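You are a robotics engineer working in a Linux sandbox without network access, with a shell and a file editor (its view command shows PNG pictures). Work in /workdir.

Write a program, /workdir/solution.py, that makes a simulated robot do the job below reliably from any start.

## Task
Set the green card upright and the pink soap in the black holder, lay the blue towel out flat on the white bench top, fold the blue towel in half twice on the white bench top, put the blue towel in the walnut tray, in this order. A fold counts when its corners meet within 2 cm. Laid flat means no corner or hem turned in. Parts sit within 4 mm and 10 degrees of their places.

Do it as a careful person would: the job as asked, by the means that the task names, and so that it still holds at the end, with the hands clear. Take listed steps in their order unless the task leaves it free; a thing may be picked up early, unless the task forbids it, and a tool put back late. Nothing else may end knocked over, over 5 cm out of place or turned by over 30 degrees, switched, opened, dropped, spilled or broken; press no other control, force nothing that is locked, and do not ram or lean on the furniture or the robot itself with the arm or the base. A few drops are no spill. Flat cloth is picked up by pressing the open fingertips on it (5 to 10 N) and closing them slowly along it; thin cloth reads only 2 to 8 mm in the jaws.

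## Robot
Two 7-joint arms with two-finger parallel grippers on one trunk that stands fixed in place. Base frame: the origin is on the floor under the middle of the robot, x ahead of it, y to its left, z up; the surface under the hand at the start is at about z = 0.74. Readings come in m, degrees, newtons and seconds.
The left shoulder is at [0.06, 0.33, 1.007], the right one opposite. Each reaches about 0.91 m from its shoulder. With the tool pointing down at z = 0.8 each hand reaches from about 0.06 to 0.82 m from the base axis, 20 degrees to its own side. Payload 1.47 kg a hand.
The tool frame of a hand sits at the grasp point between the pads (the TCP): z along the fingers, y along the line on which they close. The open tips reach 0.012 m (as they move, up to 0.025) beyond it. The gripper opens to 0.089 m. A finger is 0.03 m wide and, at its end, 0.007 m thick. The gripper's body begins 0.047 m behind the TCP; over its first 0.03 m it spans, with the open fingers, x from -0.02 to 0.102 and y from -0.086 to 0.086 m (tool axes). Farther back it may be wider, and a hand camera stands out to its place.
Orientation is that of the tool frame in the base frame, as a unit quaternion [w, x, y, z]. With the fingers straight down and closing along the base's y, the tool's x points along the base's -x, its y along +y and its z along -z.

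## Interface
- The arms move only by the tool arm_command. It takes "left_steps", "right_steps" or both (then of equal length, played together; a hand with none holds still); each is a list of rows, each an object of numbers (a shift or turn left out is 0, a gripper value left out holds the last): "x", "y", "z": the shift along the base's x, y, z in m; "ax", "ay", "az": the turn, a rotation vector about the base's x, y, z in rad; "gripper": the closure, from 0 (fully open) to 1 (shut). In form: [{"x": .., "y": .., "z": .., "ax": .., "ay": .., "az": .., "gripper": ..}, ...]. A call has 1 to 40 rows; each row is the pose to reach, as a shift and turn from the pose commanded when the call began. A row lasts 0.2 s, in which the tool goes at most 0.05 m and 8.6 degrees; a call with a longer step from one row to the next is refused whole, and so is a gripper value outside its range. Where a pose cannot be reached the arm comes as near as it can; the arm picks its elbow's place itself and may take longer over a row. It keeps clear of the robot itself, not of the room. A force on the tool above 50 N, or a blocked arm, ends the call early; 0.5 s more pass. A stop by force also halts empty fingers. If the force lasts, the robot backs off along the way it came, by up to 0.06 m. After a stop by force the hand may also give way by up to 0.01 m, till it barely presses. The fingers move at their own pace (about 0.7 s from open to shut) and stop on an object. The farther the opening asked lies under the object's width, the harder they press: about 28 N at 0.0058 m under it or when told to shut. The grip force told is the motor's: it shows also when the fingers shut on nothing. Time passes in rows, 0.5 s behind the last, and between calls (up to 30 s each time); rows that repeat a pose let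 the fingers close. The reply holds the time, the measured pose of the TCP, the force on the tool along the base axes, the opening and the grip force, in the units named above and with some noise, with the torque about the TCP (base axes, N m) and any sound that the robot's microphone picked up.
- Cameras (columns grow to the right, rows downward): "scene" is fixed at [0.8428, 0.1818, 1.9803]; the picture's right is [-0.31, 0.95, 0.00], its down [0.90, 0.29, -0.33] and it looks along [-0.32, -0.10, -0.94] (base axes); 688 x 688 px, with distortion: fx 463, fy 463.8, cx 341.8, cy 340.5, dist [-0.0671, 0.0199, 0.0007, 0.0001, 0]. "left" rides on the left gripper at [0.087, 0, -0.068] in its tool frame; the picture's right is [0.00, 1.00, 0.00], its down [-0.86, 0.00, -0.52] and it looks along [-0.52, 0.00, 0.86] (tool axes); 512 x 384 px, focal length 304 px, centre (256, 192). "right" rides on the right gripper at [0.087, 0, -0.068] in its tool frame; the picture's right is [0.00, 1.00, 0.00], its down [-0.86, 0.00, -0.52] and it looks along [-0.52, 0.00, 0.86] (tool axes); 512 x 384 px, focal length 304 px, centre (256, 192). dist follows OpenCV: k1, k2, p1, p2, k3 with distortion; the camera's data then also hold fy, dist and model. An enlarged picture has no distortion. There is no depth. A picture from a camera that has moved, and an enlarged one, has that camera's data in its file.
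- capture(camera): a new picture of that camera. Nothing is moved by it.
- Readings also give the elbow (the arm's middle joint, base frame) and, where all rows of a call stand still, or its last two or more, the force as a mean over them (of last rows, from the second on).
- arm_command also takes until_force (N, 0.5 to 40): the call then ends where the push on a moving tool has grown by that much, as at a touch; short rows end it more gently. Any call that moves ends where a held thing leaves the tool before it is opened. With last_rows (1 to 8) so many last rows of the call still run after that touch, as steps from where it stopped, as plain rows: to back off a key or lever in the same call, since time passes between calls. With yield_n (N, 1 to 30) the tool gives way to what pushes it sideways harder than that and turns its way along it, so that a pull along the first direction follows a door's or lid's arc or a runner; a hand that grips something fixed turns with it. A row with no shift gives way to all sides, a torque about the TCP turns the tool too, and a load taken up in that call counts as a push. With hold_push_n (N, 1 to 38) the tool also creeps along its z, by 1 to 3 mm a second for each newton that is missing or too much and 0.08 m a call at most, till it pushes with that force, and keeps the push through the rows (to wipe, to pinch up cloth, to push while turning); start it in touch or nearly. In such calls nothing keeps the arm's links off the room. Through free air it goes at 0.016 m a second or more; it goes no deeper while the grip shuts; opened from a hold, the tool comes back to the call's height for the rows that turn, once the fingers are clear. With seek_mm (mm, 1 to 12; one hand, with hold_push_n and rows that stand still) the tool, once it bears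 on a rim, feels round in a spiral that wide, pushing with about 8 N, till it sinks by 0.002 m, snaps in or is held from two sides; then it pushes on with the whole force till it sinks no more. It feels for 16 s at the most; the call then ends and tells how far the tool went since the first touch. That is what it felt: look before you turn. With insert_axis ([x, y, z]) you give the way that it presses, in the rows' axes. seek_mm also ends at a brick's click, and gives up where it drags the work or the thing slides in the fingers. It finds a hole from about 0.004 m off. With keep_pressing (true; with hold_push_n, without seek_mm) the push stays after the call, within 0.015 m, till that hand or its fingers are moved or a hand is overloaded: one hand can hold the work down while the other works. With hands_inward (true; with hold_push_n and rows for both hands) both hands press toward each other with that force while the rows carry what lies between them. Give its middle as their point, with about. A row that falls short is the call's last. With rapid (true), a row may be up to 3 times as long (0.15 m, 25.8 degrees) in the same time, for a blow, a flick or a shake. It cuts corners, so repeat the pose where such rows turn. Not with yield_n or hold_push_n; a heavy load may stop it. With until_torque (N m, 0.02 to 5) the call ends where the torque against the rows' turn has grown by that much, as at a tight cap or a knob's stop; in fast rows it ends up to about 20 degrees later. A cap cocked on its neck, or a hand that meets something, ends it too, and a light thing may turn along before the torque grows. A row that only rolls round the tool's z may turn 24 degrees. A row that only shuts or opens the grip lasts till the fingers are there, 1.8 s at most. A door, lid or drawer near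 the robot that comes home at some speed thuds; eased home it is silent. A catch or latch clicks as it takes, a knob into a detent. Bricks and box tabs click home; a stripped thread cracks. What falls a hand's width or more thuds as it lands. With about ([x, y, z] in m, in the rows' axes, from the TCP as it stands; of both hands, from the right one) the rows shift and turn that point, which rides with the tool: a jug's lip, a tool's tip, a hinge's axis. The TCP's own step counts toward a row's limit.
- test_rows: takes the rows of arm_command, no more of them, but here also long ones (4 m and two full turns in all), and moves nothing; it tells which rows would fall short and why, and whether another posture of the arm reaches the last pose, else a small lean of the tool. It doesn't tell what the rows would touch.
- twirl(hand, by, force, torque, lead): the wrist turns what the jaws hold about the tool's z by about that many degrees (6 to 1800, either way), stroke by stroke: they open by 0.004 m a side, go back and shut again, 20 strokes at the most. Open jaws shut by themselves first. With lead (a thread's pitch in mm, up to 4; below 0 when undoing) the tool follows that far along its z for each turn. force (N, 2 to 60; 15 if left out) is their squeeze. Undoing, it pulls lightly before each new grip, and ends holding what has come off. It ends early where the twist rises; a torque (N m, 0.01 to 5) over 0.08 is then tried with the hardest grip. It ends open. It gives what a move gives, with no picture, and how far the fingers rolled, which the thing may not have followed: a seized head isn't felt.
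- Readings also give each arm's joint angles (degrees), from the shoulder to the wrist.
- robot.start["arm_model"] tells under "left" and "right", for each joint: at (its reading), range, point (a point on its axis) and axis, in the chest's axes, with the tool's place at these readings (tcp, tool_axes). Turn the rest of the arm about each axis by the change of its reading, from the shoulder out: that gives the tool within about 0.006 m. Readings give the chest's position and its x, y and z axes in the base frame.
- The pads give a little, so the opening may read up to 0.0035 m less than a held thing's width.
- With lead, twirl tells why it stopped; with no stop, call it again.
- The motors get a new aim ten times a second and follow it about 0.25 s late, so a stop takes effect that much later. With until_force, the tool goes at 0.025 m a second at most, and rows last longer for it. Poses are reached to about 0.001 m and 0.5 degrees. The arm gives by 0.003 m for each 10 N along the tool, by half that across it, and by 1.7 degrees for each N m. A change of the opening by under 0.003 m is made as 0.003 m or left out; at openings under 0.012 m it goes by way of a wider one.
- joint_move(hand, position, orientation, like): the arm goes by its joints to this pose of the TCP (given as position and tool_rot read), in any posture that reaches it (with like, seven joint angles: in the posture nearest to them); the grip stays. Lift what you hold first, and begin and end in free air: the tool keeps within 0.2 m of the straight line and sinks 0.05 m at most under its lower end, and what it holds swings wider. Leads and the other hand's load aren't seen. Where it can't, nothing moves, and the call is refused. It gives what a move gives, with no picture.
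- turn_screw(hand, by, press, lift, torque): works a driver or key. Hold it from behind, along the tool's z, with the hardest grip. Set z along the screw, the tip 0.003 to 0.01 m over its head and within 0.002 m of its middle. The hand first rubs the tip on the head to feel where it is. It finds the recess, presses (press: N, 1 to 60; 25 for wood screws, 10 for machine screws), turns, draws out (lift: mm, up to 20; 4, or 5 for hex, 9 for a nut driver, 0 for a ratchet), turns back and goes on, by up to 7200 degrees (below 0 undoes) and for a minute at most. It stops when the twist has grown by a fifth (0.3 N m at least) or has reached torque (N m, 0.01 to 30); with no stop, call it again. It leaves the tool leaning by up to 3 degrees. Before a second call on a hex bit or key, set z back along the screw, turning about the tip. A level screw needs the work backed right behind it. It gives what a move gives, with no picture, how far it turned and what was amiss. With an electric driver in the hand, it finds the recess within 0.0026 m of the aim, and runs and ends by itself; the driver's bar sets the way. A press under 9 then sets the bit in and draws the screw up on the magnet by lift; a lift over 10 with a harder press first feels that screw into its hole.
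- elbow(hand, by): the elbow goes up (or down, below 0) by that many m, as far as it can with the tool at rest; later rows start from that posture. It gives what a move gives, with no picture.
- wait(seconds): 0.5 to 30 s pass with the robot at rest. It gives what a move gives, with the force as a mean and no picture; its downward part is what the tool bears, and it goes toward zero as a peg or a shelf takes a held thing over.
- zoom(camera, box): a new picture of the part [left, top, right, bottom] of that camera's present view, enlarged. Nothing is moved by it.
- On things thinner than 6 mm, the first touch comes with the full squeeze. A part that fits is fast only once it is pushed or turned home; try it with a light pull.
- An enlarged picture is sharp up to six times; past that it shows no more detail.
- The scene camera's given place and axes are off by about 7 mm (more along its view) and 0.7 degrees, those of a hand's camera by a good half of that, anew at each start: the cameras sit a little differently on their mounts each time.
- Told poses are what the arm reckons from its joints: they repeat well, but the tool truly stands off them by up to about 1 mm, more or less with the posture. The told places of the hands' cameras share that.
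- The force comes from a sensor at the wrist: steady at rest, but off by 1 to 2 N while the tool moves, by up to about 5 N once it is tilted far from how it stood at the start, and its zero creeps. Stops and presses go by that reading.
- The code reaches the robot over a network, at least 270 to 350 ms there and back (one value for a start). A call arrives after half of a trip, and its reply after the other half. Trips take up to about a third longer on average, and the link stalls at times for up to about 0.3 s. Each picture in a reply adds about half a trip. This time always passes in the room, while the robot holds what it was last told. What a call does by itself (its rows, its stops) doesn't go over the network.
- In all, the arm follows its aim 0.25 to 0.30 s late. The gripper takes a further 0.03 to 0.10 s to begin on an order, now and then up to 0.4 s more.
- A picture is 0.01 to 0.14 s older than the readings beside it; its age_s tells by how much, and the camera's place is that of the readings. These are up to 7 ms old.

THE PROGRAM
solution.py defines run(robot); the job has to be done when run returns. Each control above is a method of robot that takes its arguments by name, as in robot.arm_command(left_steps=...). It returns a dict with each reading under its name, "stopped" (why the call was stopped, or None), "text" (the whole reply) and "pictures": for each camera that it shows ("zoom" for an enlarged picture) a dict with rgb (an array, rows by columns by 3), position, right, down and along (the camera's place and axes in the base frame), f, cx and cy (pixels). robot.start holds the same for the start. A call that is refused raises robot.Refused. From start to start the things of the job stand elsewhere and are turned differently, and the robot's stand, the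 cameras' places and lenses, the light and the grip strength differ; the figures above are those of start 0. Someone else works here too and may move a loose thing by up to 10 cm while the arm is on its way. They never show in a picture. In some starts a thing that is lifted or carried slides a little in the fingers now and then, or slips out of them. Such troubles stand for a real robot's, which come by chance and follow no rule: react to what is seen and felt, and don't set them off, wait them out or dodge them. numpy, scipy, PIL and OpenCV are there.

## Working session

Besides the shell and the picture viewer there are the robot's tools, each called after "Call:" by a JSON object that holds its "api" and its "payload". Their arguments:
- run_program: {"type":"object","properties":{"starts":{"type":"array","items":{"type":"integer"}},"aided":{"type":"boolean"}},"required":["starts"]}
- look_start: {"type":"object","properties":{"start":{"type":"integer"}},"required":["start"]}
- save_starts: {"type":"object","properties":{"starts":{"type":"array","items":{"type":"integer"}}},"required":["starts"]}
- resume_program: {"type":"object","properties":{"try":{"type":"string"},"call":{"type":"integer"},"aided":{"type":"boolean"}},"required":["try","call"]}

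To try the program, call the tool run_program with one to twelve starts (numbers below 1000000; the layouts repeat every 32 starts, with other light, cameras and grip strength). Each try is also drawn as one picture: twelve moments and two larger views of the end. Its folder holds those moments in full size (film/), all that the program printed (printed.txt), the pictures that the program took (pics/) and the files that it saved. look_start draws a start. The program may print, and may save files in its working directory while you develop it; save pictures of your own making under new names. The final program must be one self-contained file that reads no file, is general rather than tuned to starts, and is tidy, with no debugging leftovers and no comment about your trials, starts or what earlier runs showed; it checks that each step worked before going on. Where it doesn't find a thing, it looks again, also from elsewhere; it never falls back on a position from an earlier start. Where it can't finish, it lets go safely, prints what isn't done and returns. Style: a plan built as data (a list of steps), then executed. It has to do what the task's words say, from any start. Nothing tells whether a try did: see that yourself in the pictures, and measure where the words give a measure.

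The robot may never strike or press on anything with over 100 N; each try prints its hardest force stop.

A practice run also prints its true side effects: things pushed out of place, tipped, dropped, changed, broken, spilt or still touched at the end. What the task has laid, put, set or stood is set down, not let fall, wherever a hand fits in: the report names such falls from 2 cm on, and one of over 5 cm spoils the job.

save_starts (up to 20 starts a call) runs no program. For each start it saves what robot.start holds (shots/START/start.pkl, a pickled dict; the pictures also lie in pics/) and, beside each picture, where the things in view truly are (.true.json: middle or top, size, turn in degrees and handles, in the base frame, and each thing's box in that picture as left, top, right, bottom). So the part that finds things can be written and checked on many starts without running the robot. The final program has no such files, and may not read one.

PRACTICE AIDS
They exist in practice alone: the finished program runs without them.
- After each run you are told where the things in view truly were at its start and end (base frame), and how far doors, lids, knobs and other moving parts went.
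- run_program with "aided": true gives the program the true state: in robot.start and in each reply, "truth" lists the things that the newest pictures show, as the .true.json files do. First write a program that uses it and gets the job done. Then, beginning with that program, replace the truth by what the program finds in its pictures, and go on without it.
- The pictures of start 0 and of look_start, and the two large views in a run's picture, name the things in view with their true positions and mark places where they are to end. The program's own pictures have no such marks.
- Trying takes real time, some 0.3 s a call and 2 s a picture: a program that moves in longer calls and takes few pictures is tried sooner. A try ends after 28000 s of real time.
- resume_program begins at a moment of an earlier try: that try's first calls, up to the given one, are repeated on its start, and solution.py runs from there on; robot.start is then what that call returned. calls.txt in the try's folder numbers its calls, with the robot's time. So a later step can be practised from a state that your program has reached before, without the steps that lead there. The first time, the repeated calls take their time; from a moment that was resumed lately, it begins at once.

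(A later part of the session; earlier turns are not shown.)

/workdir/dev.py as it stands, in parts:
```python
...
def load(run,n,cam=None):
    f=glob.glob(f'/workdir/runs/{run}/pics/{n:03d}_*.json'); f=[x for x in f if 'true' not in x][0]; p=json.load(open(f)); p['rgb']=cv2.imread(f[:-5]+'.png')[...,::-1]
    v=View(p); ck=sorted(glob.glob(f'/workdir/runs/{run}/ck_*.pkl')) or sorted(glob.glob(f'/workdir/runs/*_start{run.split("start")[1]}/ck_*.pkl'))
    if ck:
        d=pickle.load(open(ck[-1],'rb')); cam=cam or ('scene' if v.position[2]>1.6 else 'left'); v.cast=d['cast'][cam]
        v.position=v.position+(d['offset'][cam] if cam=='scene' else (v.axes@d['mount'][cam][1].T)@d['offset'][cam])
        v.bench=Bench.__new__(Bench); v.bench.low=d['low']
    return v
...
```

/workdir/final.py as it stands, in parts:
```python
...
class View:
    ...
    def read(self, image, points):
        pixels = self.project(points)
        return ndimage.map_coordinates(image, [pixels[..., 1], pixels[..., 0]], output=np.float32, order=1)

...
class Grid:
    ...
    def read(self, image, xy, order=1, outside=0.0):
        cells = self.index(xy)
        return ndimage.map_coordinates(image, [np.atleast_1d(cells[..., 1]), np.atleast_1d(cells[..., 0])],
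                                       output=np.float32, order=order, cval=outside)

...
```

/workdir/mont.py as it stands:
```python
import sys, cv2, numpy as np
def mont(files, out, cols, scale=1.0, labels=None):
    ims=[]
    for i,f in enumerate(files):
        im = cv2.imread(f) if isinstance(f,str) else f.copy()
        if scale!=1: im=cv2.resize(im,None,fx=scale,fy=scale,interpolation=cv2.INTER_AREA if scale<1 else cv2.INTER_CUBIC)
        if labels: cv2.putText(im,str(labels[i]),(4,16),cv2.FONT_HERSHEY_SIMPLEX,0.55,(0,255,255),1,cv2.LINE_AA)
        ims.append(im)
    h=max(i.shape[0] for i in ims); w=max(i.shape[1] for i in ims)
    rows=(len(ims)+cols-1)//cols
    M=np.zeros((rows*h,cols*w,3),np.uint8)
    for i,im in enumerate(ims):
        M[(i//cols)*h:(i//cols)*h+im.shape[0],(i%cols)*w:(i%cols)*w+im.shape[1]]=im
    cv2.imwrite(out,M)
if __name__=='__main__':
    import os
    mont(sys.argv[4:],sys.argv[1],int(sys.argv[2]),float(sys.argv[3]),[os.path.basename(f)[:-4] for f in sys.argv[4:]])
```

View /workdir/runs/145_start201/film.png

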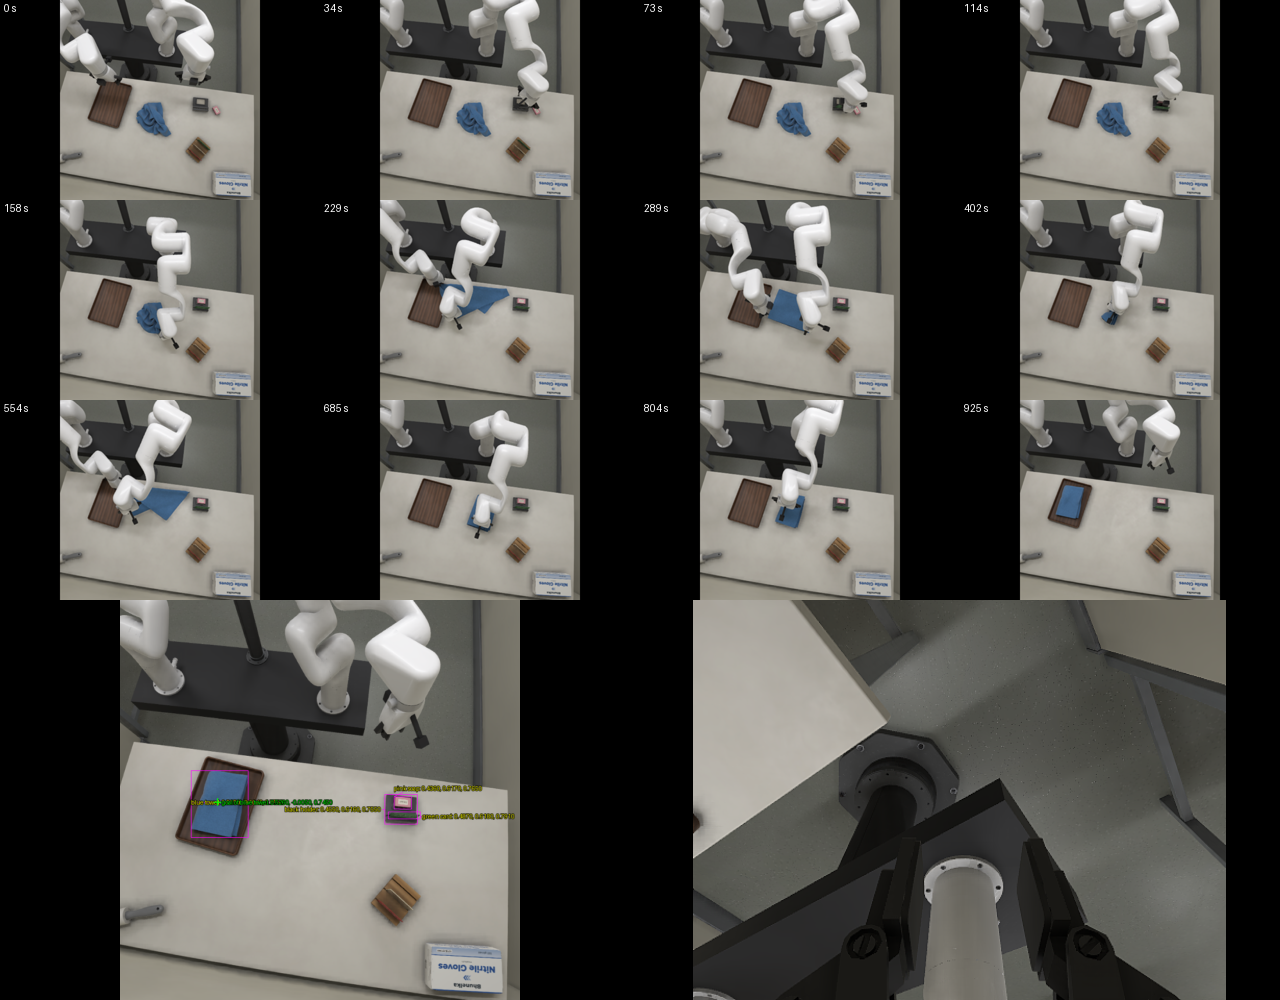

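View /workdir/runs/145_start200/film.png

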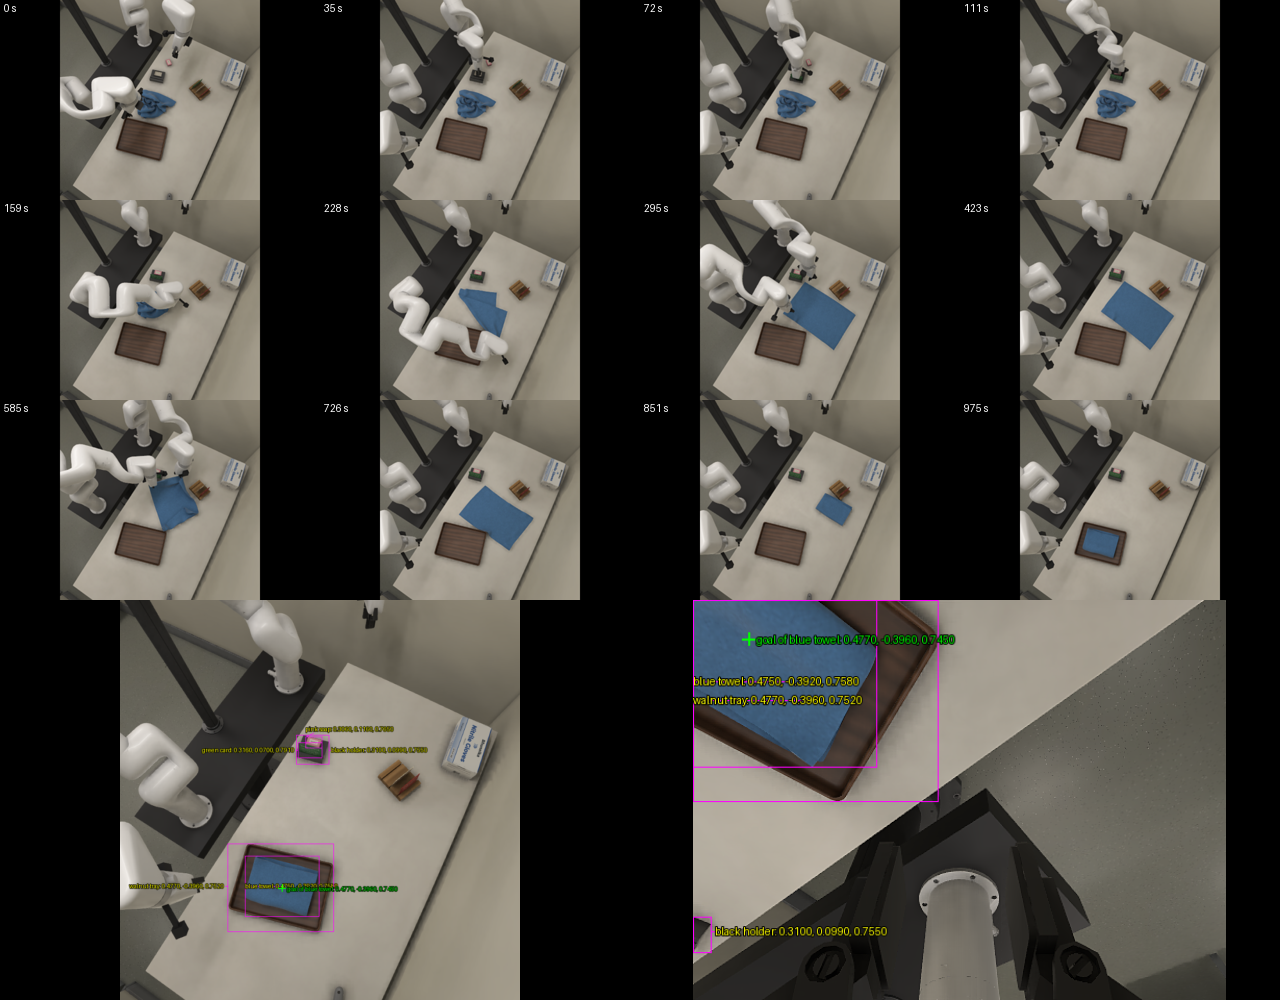

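```bash
cd /workdir; python3 - <<'EOF'
import numpy as np
D={200:((0.31,0.099),-167,(0.316,0.07),(0.306,0.116)),201:((0.455,0.616),-88,(0.487,0.618),(0.436,0.617)),202:((0.339,0.468),61,(0.311,0.482),(0.355,0.459)),
203:((0.5,0.303),132,(0.476,0.282),(0.515,0.315)),204:((0.364,0.272),-94,(0.396,0.27),(0.347,0.274)),205:((0.468,0.412),133,(0.445,0.391),(0.481,0.425)),
206:((0.542,0.203),38,(0.521,0.228),(0.553,0.188)),207:((0.345,0.397),141,(0.323,0.372),(0.356,0.411)),208:((0.589,0.398),-166,(0.598,0.369),(0.585,0.415)),
209:((0.427,0.129),91,(0.395,0.13),(0.445,0.129)),210:((0.375,0.327),20,(0.364,0.356),(0.381,0.31)),211:((0.349,0.172),97,(0.317,0.167),(0.368,0.174))}
for k,(h,a,c,s) in D.items():
    a=np.radians(a); R=np.array([[np.cos(a),-np.sin(a)],[np.sin(a),np.cos(a)]])
    print(k,(((np.array(c)-h)@R-[0,0.0322])*1000).round(1),(((np.array(s)-h)@R-[0,-0.018])*1000).round(1))
EOF
cat pc.py; cat src/h_cloth.py
```

```text
200 [ 0.7 -2.6] [0.1 0.5]
201 [-0.9 -0.1] [-1.7 -1. ]
202 [-1.3 -0.9] [-0.1 -0.4]
203 [ 0.5 -0.3] [-1.1 -1.2]
204 [-0.2 -0.1] [-0.8  0.9]
205 [ 0.3 -1.1] [ 0.6 -0.4]
206 [-1.2  0.4] [-0.6 -0.6]
207 [1.4 1.1] [0.3 0.2]
208 [-1.7 -1.9] [-0.2  0.5]
209 [ 1.6 -0.2] [-0.3  0. ]
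210 [-0.4 -1.2] [-0.2 -0. ]
211 [-1.1  0.2] [-0.3 -1.1]
# pc.py H COLS run:first-last ...  -> sheet of the pictures made by those calls
import sys,glob
from mont import *
a=sys.argv[1:]; H=int(a.pop(0)); cols=int(a.pop(0)); ims=[]; names=[]
for spec in a:
    run,rs=spec.split(':'); d=glob.glob('runs/'+run.replace('_','_start'))[0]
    calls=[int(l.split()[0]) for l in open(d+'/calls.txt') if l.split()[-1] in('zoom','capture')]
    fs=[f for f in sorted(glob.glob(d+'/pics/*.png'),key=lambda f:int(f.split('/')[-1].split('_')[0])) if '/000_' not in f]
    calls=calls[len(calls)-len(fs):] if len(fs)<len(calls) else calls
    for r in rs.split(','):
        lo,hi=(list(map(int,r.split('-')))*2)[:2]
        for c,f in zip(calls,fs):
            if lo<=c<=hi: ims.append(cv2.imread(f)); names.append(f'{run}:{c}')
    print(run,len(calls),len(fs))
ims=[cv2.resize(i,(int(i.shape[1]*H/i.shape[0]),H),interpolation=cv2.INTER_AREA) for i in ims]
mont(ims,'v/a.png',cols,1,names)


# ---------------------------------------------------------------- handling cloth

SIDE = {"left": 1, "right": -1}


class Room:
    """The free part of the bench."""

    def __init__(self, station):
        self.bench = station.bench
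        self.shoulders = {h: chain.shoulder[:2] for h, chain in station.rig.chain.items()}
        self.grid = grid = Grid(self.bench.low - 0.4, self.bench.high + 0.3, 0.004)
        cells = np.insert(grid.places(np.ones(grid.shape, bool)), 2, TOP, axis=1)
        clutter = KDTree(np.vstack([station.clutter, (9, 9)])).query(cells[:, :2], distance_upper_bound=0.02)[0] < 0.01
        holder, tray = (np.all(np.abs(station.where(shape).inward(cells)[:, :2]) < shape.size[:2] / 2 + extra, axis=1)
                        for shape, extra in ((HOLDER, 0.006), (TRAY, 0.0)))
        self.space, self.headroom = self.distances(clutter | holder | tray), self.distances(clutter | holder)

    def distances(self, taken):
        taken = ndimage.binary_fill_holes(taken.reshape(self.grid.shape))
        return (ndimage.distance_transform_edt(~taken) - ndimage.distance_transform_edt(taken)) * self.grid.cell

    def apart(self, places):
        """How far the arms, seen from above, keep from each other with the hands at these places."""
        gaps = []
        for hand in HANDS:
            arm, point = places[hand] - self.shoulders[hand], places[other(hand)] - self.shoulders[hand]
            share = np.clip(np.sum(arm * point, 1) / np.sum(arm * arm, 1), 0.0, 1.0)
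            crossed = (SIDE[hand] * (arm[:, 0] * point[:, 1] - arm[:, 1] * point[:, 0]) > 0) & (share < 1)
            gaps.append(np.linalg.norm(point - share[:, None] * arm, axis=1) * np.where(crossed, -1, 1))
        return np.min(gaps, axis=0)

    def site(self, length, widths, reaches, pairs=(), yaws=range(-45, 46, 5), overhang=0.0, bare=()):
        """The best place for a patch of cloth with these widths along its length, after its cost.

        Each of `reaches` is a hand, a point of the patch and how far from the shoulder that may lie at most;
        each of `pairs` gives points at which the two hands have to be at once. The back end may overhang the bench.
        Where `bare` is given, only these points have to lie on the bare bench, and the rest may lie over the tray."""
        patch = np.array(list(product(np.linspace(-0.5, 0.5, 13), repeat=2)))
        patch *= np.column_stack([np.full(len(patch), length), np.interp(patch[:, 0], np.linspace(-0.5, 0.5, len(widths)), widths)])
        centres = self.bench.low + np.array(list(product(np.arange(0.08, 0.42, 0.01), np.arange(0.3, 1.05, 0.01))))
        centres = centres[self.grid.read(self.space, centres) > 0.4 * self.grid.read(self.space, centres).max()]
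        options = []
        for yaw in yaws:
            axes = turn(UP * math.radians(yaw))[:2, :2]
            points = centres[:, None] + patch @ axes.T
            space = self.grid.read(self.space, points).min(1)
            margin = self.bench.margin(points[:, patch[:, 0] >= overhang - length / 2]).min(1)
            cost = 3 * np.maximum(0.06 - space, 0) + 0.002 * abs(wrap(yaw, 180)) + 4 * np.maximum(0.29 - points[..., 0].min(1), 0)
            if bare:
                space = self.grid.read(self.headroom, points).min(1) - 0.01
            for point in bare:
                space = np.minimum(space, self.grid.read(self.space, centres + axes @ point) - 0.06)
                margin = np.minimum(margin, self.bench.margin(centres + axes @ point) - 0.05)
            cost += (100 * np.maximum(0.008 - space, 0) + 400 * np.maximum(-0.01 - space, 0)
                     + 100 * np.maximum(0.015 - margin, 0) + 3 * np.maximum(0.05 - margin, 0))
            for hand, point, limit in reaches:
                reach = np.linalg.norm(centres + axes @ point - self.shoulders[hand], axis=1)
                cost += 2 * np.maximum(reach - limit + 0.1, 0) + 25 * np.abs(reach - np.clip(reach, 0.29, limit))
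            for pair in pairs:
                cost += 15 * np.maximum(0.2 - self.apart({h: centres + axes @ point for h, point in pair.items()}), 0)
            options.append((cost.min(), yaw, centres[cost.argmin()]))
        cost, yaw, centre = min(options, key=lambda option: option[0])
        return cost, Frame.level(at_height(centre, TOP), yaw)


class Pinch:
    """Where and how cloth is taken. The fingers close across `hem`, which points from the grip along the held edge.

    The hand shifts by `sweep` while they close, so that one finger can stand still."""

    def __init__(self, place, hem, opening=0.05, force=8.0, tilt=(0.0, 0.0), height=0.008, sweep=(0.0, 0.0)):
        self.place, self.hem, self.tilt, self.sweep = (np.array(v, float) for v in (place, hem, tilt, sweep))
        self.opening, self.force, self.height = opening, force, height

    @classmethod
    def at(cls, corner, along):
        """Across the one of a corner's hems that runs nearest to `along`."""
        hem, side = sorted(corner.edges, key=lambda edge: -edge @ along)
        return cls(corner.tip + 0.019 * hem + 0.021 * side, hem)


class Cloth:
    """Sees, pinches, carries and lays the towel."""

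    def __init__(self, station):
        self.station, self.rig, self.eyes = station, station.rig, station.eyes
        self.holding = station.pinching
        self.centre, self.yaw = None, 0.0
        self.tray_slid = self.layered = False

    def make_room(self, points, wanted):
        """Slides the tray a little aside, but only once, where it is nearer to these points than is wanted. Returns whether."""
        tray = self.station.where(TRAY)
        local = tray.inward(np.insert(points, 2, TOP, axis=1))[:, :2]
        way, room = -np.sign(local[:, 1].mean()) * tray.axes[:, 1], Room(self.station)
        log('  tray gap', np.linalg.norm(np.maximum(np.abs(local) - TRAY.size[:2] / 2, 0), axis=1).min())  # DEV
        if (self.tray_slid or np.linalg.norm(np.maximum(np.abs(local) - TRAY.size[:2] / 2, 0), axis=1).min() > wanted
                or room.grid.read(room.headroom, TRAY.points(tray) + 0.04 * way).min() < 0.005):
            return False

        def fingers():
            return Pinch((self.station.where(TRAY).origin + 0.065 * way)[:2], way[:2], 0.07, height=0.005)

        _, facing, hand = min((*self.approach(h, fingers()), h) for h in HANDS)
        self.hover({hand: fingers()}, {hand: facing})
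        self.station.look_again(TRAY)
        pose = self.pose_for(hand, fingers(), facing)
        self.rig.go({hand: [pose.but(UP * 0.03)]})
        if not self.rig.move({hand: [pose]}, 0.025, until_force=4):
            self.tray_slid = True
            self.rig.go({hand: [self.rig.leaning(hand, pose.but(shift * way), way[:2]) for shift in (0.06, 0.045)]}, 0.04)
        self.rig.rise([hand], TOP + 0.14)
        self.station.survey()
        return True

    def park(self, but=(), back=0.0):
        self.station.park([h for h in HANDS if h not in self.holding and h not in but], back)

    def look(self, z=TOP + 0.005):
        """The towel's silhouette in the scene camera, with the free hands out of the way."""
        self.park()
        for _ in range(3):
            if self.centre is None:
                self.centre = self.find()
            view = self.eyes.look("scene", self.station.level_points(self.centre - 0.27, self.centre + 0.27, 2))
            outline = Outline(view, self.centre, 0.36, z)
            dev_outline(self, view, outline)  # DEV
            if outline.area < 0.008:
                self.centre = None
                continue
            self.centre = (outline.border.min(0) + outline.border.max(0)) / 2
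            if view.inside(view.project(np.insert(outline.border, 2, TOP, axis=1)), 3).mean() > 0.97:
                break
        if self.centre is None:
            raise Trouble("the blue towel is not to be seen")
        self.station.heap = outline.points[::9]
        return outline

    def sheet(self, z):
        """The silhouette of the flat or folded towel, and its corners."""
        outline = self.look(z)
        corners = outline.sheet(self.yaw)
        self.yaw = angle_of(corners[2].tip + corners[3].tip - corners[0].tip - corners[1].tip)
        return outline, corners

    def find(self):
        bench = self.station.bench
        for back in (0.0, 0.1):
            self.park(back=back)
            outline = Outline(self.eyes.look("scene"), (bench.low + bench.high) / 2, 0.72)
            if outline.area > 0.008:
                return outline.points.mean(0)
        raise Trouble("the blue towel is not to be seen")

    def pose_for(self, hand, pinch, facing):
        """The open fingertips just over the cloth, both equally high unless the pinch has a tilt."""
        pose = Pose(at_height(pinch.place, TOP + pinch.height), angle_of(pinch.hem) + facing, pinch.tilt, pinch.opening)
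        pose = self.rig.leaning(hand, pose, pinch.hem)
        return pose.but(UP * 0.012 * abs(pose.axes[2, 0]), opening=pinch.opening)

    def passable(self, hand, pose):
        """The pose, leaning as the arm needs it and raised over what stands on the bench."""
        obstacles = self.station.obstacles()
        for lift in np.arange(0.0, 0.06, 0.004):
            raised = self.rig.leaning(hand, pose.but(UP * lift))
            if raised.clearance(obstacles, 0.05) > 0.008:
                break
        if lift: log('  raised', hand, lift)  # DEV
        return raised

    def effort(self, hand, pose):
        roll = abs(self.rig.roll(hand, pose))
        return (roll / 180 + 0.3 * max(roll - 160, 0) + 10 * (roll > 172) + (np.linalg.norm(pose.lean) / 14) ** 2
                + 2000 * self.rig.chain[hand].overreach(pose.position, pose.lean))

    def approach(self, hand, pinch):
        """The better way round for the hand at a pinch, after its cost; above 10 it is not to be had."""
        options, obstacles = [], self.station.obstacles()
        for facing in (180, 0):
            pose = self.pose_for(hand, pinch, facing)
            cost = (self.effort(hand, pose) + (facing == 0) + 1500 * max(0.008 - pose.clearance(obstacles, pinch.opening), 0)
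                    + 500 * max(0.022 - self.station.bench.margin(pinch.place), 0))
            options.append((cost + (self.hindrance({hand: pose}) if other(hand) in self.holding else 0.0), facing))
        return min(options)

    def hindrance(self, poses):
        """What it costs that the arms come close to each other at these poses, or over them."""
        return 250 * max(0.05 - min(self.rig.gap({h: pose.but(UP * z) for h, pose in poses.items()}) for z in (0.0, 0.11)), 0)

    def crowding(self, pinches):
        return self.hindrance({h: self.pose_for(h, pinch, self.approach(h, pinch)[1]) for h, pinch in pinches.items()})

    def close_look(self, hand, corner, z=TOP + 0.005, within=0.035):
        """A corner as the hand's camera shows it, or None where it is not near its expected place."""
        view = self.eyes.look(hand, self.station.level_points(corner.tip - within - 0.04, corner.tip + within + 0.04, 2))
        outline = Outline(view, corner.tip, within + 0.065, z)
        near = [c for c in outline.corners if np.linalg.norm(c.tip - corner.tip) < within and c.inward @ corner.inward > 0.85]
        dev_corner(self, hand, view, outline, corner, near)  # DEV
        return near[0] if near else None

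    def close_looks(self, corners, hands, z, within=0.035, needed=None):
        """Two corners as these hands' cameras show them; one that is not seen has moved with the other."""
        seen = {h: self.close_look(h, corner, z, within) if h in hands else None for h, corner in corners.items()}
        if not (seen[needed] if needed else any(seen.values())):
            raise Trouble("a corner of the towel is not where it was")
        return {h: seen[h] or corner.moved(seen[other(h)].tip - corners[other(h)].tip) for h, corner in corners.items()}

    def layers(self, camera, corner, z):
        """At a corner of the folded towel: the tip of the top layer, and the tips that stand out furthest."""
        middle = corner.tip + 0.025 * corner.inward
        view = self.eyes.look(camera, self.station.level_points(middle - 0.075, middle + 0.075, 2))
        top, outer = Outline(view, middle, 0.1, z).layers(corner.inward)
        top = top + (view.position[:2] - top) * (z - TOP) / 2.5 / (view.position[2] - z)   # it lies over the plane of the others
        dev_layers(self, camera, view, corner, z, top, outer)  # DEV
        return top, outer

    def hover(self, pinches, facings):
        self.park(but=pinches)
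        self.rig.travel({h: self.pose_for(h, p, facings[h]).but(z=TOP + 0.1, opening=p.opening) for h, p in pinches.items()})

    def take_corners(self, corners, hems):
        """Hovers over corners, looks at them closely and pinches each across a hem. Returns them as last seen."""
        pinches = {h: Pinch.at(corner, hems[h]) for h, corner in corners.items()}
        facings = {h: self.approach(h, pinch)[1] for h, pinch in pinches.items()}
        self.hover(pinches, facings)
        closer = {h: self.close_look(h, corner) for h, corner in corners.items()}
        if not all(closer.values()):
            raise Trouble("a corner of the towel is not where it was")
        self.pinch({h: Pinch.at(corner, hems[h]) for h, corner in closer.items()}, facings)
        return closer

    def pinch(self, pinches, facings, feel=False):
        """Lowers the open fingertips, presses them on the cloth and closes them slowly."""
        poses = {h: self.pose_for(h, pinch, facings[h]) for h, pinch in pinches.items()}
        above = {h: self.rig.leaning(h, pose.but(z=TOP + 0.06, opening=pose.opening)) for h, pose in poses.items()}
        self.rig.go({h: [above[h]] + [poses[h]] * (not feel) for h in poses}, 0.12)
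        if feel:
            self.rig.move({h: [pose] for h, pose in poses.items()}, 0.025, until_force=3)
        shares = np.r_[np.zeros(4), np.linspace(0, 1, 10 if any(p.sweep.any() for p in pinches.values()) else 4)[1:]]
        rows = {h: [self.rig.pose(h).but(at_height(p.sweep * min(1.1 * share, 1), 0.0), opening=p.opening * (1 - share))
                    for share in shares] for h, p in pinches.items()}
        self.holding.update(facings)
        self.rig.play(rows, hold_push_n=max(p.force for p in pinches.values()))
        show(self.rig, 'pinched lean %s' % [round(np.linalg.norm(p.lean)) for p in poses.values()])  # DEV
        self.check_grips()

    def walk(self, hand, pinch, facing, step):
        """Presses the open fingertips on the top layer and moves it by a step, first with one finger, then with the other."""
        pose, shares = self.pose_for(hand, pinch, facing), np.r_[np.zeros(3), np.linspace(0, 1, 11), 1.0]
        self.rig.go({hand: [pose.but(UP * 0.04, opening=pose.opening), pose]}, 0.12)
        self.rig.play({hand: [pose.but(at_height(step * share, 0.0), opening=pinch.opening - np.linalg.norm(step) * (1 - abs(1 - 2 * share)))
                              for share in shares]}, hold_push_n=pinch.force)
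        self.rig.rise([hand], TOP + 0.1, 0.1)

    def empty_hands(self):
        return [h for h in self.holding if self.rig.opening(h) < 0.0018]

    def check_grips(self):
        if self.empty_hands():
            raise Trouble("the fingers hold no cloth")

    def let_go(self, hands):
        self.leave({h: [self.rig.pose(h).but(opening=0.05)] * 2 for h in hands})

    def leave(self, paths):
        """Opens the hands along these paths and lifts them."""
        if paths:
            self.rig.play(self.rig.sample(paths, 0.048))
            for hand in paths:
                self.holding.pop(hand, None)
            self.rig.rise(paths, TOP + 0.14)

    def unpinch(self, pinches):
        """Lets go the way the cloth was taken."""
        self.leave({h: [self.rig.pose(h).but(at_height(-share * p.sweep, 0.0), opening=p.opening - 2 * (1 - share) * np.linalg.norm(p.sweep))
                        for share in (0.25, 0.5, 0.75, 1.0, 1.0, 1.0)] for h, p in pinches.items()})

    def sweep_off(self, ways):
        """Lets go of an edge, and strokes it flat along each hand's way with the rear fingertip just over the cloth."""
        paths = {h: [] for h in ways}
        for (hand, way), reach in product(ways.items(), (0.02, 0.062)):
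            pose = self.passable(hand, self.rig.pose(hand).but(reach * way, z=TOP + 0.008, lean=(0.0, 0.0)))
            paths[hand].append(pose.but(UP * (np.abs(pose.axes[2, :2]) @ (0.012, 0.025)), opening=0.04))
        self.leave(paths)

    def put_down(self):
        """Lowers whatever cloth is held onto free bench and lets go of it."""
        self.let_go(self.empty_hands())
        for twist in (0, 0, 90):
            if not self.holding or self.edge()[0][2] < TOP + 0.05 and self.station.bench.margin(self.edge()[0]) > 0.02:
                break
            try:
                self.park()
                site = Room(self.station).site(0.34, [0.3], [(h, (0.1, SIDE[h] * 0.1), 0.66) for h in self.holding])[1]
                self.rig.rise(self.holding, TOP + 0.11)
                self.rig.raise_elbows(self.holding)
                self.centre = site.origin[:2]
                self.carry(site, [(-0.05, 0.35), (0.1, 0.035)], 0.2 * (len(self.holding) - 1), twist)
            except Trouble:
                self.let_go(self.empty_hands() or list(self.holding)[1:])
        self.let_go(self.holding)

    def edge(self):
        """The middle, direction and span of what the hands hold."""
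        places = [self.rig.position(h) for h in HANDS if h in self.holding]
        line = places[0] - places[-1]
        return np.mean(places, 0), wrap(angle_of(line) - 90), np.linalg.norm(line[:2])

    def path(self, stops, twist=0.0):
        """The holding hands' poses through these stops: each a middle, a direction and a span of the held edge."""
        middle, yaw, span = self.edge()
        last, line = np.r_[middle, yaw if len(self.holding) == 2 else stops[0][1], span], []
        for index, (middle, yaw, span) in enumerate(stops):
            stop = np.r_[middle, yaw, span]
            count = math.ceil(max(np.linalg.norm((stop - last)[:3]) / 0.085, abs(stop[3] - last[3]) / 20, 1))
            line += [(last + share * (stop - last), (1 - share) * (index == 0)) for share in np.linspace(0, 1, count + 1)[1:]]
            last = stop
        paths = {}
        for hand, facing in self.holding.items():
            places = [stop[:3] + at_height(SIDE[hand] * stop[4] / 2 * across(direction(stop[3])), 0.0) for stop, _ in line]
            azimuths = np.array([self.rig.chain[hand].azimuth(place) for place in places])
            rolls = np.array([stop[3] for stop, _ in line]) - 90 * SIDE[hand] + facing + twist - azimuths
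            rolls = np.unwrap(np.r_[self.rig.roll(hand, self.rig.pose(hand)), rolls], period=360)
            rolls = np.clip(rolls[1:] + (rolls[0] - rolls[1]) * np.array([lag for _, lag in line]), -160, 160)
            paths[hand] = [self.passable(hand, Pose(*pose)) for pose in zip(places, azimuths + rolls)]
        return paths

    def carry(self, site, stops, span=0.0, twist=0.0):
        """Takes the held edge along a site's middle line, through stops given by their place along it and height."""
        for dodge in (0, 40, -40):
            paths = self.path([(site.outward((x, 0.0, z)), wrap(site.yaw, 180), span) for x, z in stops], twist + dodge)
            if min(self.rig.gap(dict(zip(paths, poses)), False) for poses in zip(*paths.values())) > 0.008:
                break
        self.rig.go(paths, 0.22)
        self.check_grips()

    def raise_grips(self, z=TOP + 0.11):
        self.rig.go({h: [self.rig.leaning(h, self.rig.pose(h).but(z=max(z, self.rig.position(h)[2])))] for h in self.holding}, 0.15)
        self.rig.raise_elbows(self.holding)
        self.check_grips()

    def stretch(self, limit):
        """Draws the hands apart till the cloth is taut. Returns the span."""
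        middle, yaw, _ = self.edge()
        stopped = self.rig.move(self.path([(middle, yaw, limit)]), 0.025, until_force=2)
        show(self.rig, f'stretched {self.edge()[2]:.3f}')  # DEV
        self.check_grips()
        return self.edge()[2] if stopped else limit
```

```bash
cd /workdir; cat > st.py <<'EOF'
import sys,glob,re,json
from mont import *
run=sys.argv[1]; ims=[]; names=[]
for d in sorted(glob.glob(f'runs/{run}_start*')):
    calls=[(int(l.split()[0]),float(l.split()[1])) for l in open(d+'/calls.txt') if l.split()[-1] in('zoom','capture')]
    fs=[f for f in sorted(glob.glob(d+'/pics/*.png'),key=lambda f:int(f.split('/')[-1].split('_')[0])) if '/000_' not in f]
    P=open(d+'/printed.txt').read()
    for w in ('out flat','in half\n','half again','walnut tray'):
        ts=re.findall(r'(\d+) s, done: [^\n]*'+w,P)
        if not ts: ims.append(np.zeros((10,10,3),np.uint8)); names.append('none'); continue
        t=int(ts[-1])+0.6; best=None
        for (c,tt),f in zip(calls,fs):
            if tt<=t:
                j=json.load(open(f[:-4]+'.json'))
                if j.get('position',[0,0,2])[2]>1.6 and 'zoom' in f and 900<j['f']<2400: best=(c,f)
        ims.append(cv2.imread(best[1])); names.append(f'{d[-3:]}:{best[0]}')
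ims=[cv2.resize(i,(330,330),interpolation=cv2.INTER_AREA) for i in ims]
mont(ims,'v/b.png',8,1,names)
EOF
python3 st.py 145; awk '$2>270 && $2<490' runs/145_start200/calls.txt | tr '\n' ';'; python3 pc.py 380 5 145_200:$(awk '$2>272 && $2<365 {if(!a)a=$1; b=$1} END{print a"-"b}' runs/145_start200/calls.txt)
```

```text
117 272.8 s arm_command;118 273.1 s zoom;119 273.8 s zoom;120 274.6 s zoom;121 275.2 s zoom;122 280.0 s arm_command;123 280.3 s zoom;124 280.9 s zoom;125 283.1 s arm_command;126 286.4 s arm_command;127 288.1 s arm_command;128 290.7 s arm_command;129 293.3 s arm_command;130 295.0 s arm_command;131 299.3 s arm_command;132 299.7 s zoom;133 300.4 s zoom;134 301.2 s zoom;135 301.8 s zoom;136 302.4 s zoom;137 307.3 s arm_command;138 307.6 s zoom;139 308.2 s zoom;140 310.4 s arm_command;141 315.1 s arm_command;142 315.4 s zoom;143 316.2 s zoom;144 316.9 s zoom;145 317.6 s zoom;146 318.2 s zoom;147 323.0 s arm_command;148 323.3 s zoom;149 323.9 s zoom;150 325.9 s arm_command;151 334.9 s arm_command;152 336.3 s arm_command;153 338.0 s arm_command;154 340.3 s arm_command;155 342.0 s arm_command;156 343.8 s arm_command;157 348.1 s arm_command;158 348.4 s zoom;159 349.2 s zoom;160 349.9 s zoom;161 350.6 s zoom;162 351.2 s zoom;163 356.0 s arm_command;164 356.3 s zoom;165 356.8 s zoom;166 359.1 s arm_command;167 363.0 s arm_command;168 363.3 s zoom;169 364.1 s zoom;170 364.8 s zoom;171 365.4 s zoom;172 366.0 s zoom;173 370.8 s arm_command;174 371.1 s zoom;175 371.7 s zoom;176 373.9 s arm_command;177 377.4 s arm_command;178 379.1 s arm_command;179 381.6 s arm_command;180 384.3 s arm_command;181 386.1 s arm_command;182 390.4 s arm_command;183 390.7 s zoom;184 391.5 s zoom;185 392.2 s zoom;186 392.9 s zoom;187 393.5 s zoom;188 398.5 s arm_command;189 398.8 s zoom;190 399.4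 s zoom;191 401.5 s arm_command;192 409.4 s arm_command;193 411.9 s arm_command;194 413.8 s arm_command;195 416.4 s arm_command;196 418.1 s arm_command;197 422.5 s arm_command;198 422.9 s zoom;199 423.6 s zoom;200 424.4 s zoom;201 425.0 s zoom;202 425.6 s zoom;203 430.4 s arm_command;204 430.8 s zoom;205 431.3 s zoom;206 433.4 s arm_command;207 436.9 s arm_command;208 439.0 s arm_command;209 440.9 s arm_command;210 443.4 s arm_command;211 445.2 s arm_command;212 448.8 s arm_command;213 449.2 s zoom;214 449.9 s zoom;215 450.7 s zoom;216 451.3 s zoom;217 451.9 s zoom;218 456.2 s arm_command;219 456.5 s zoom;220 457.1 s zoom;221 460.0 s arm_command;222 463.5 s arm_command;223 465.3 s arm_command;224 469.7 s arm_command;225 470.0 s zoom;226 470.6 s zoom;227 473.9 s arm_command;228 475.6 s arm_command;229 478.1 s arm_command;230 478.4 s zoom;231 483.8 s arm_command;232 488.1 s joint_move;233 488.5 s zoom;234 489.2 s zoom;145_200 171 171
```

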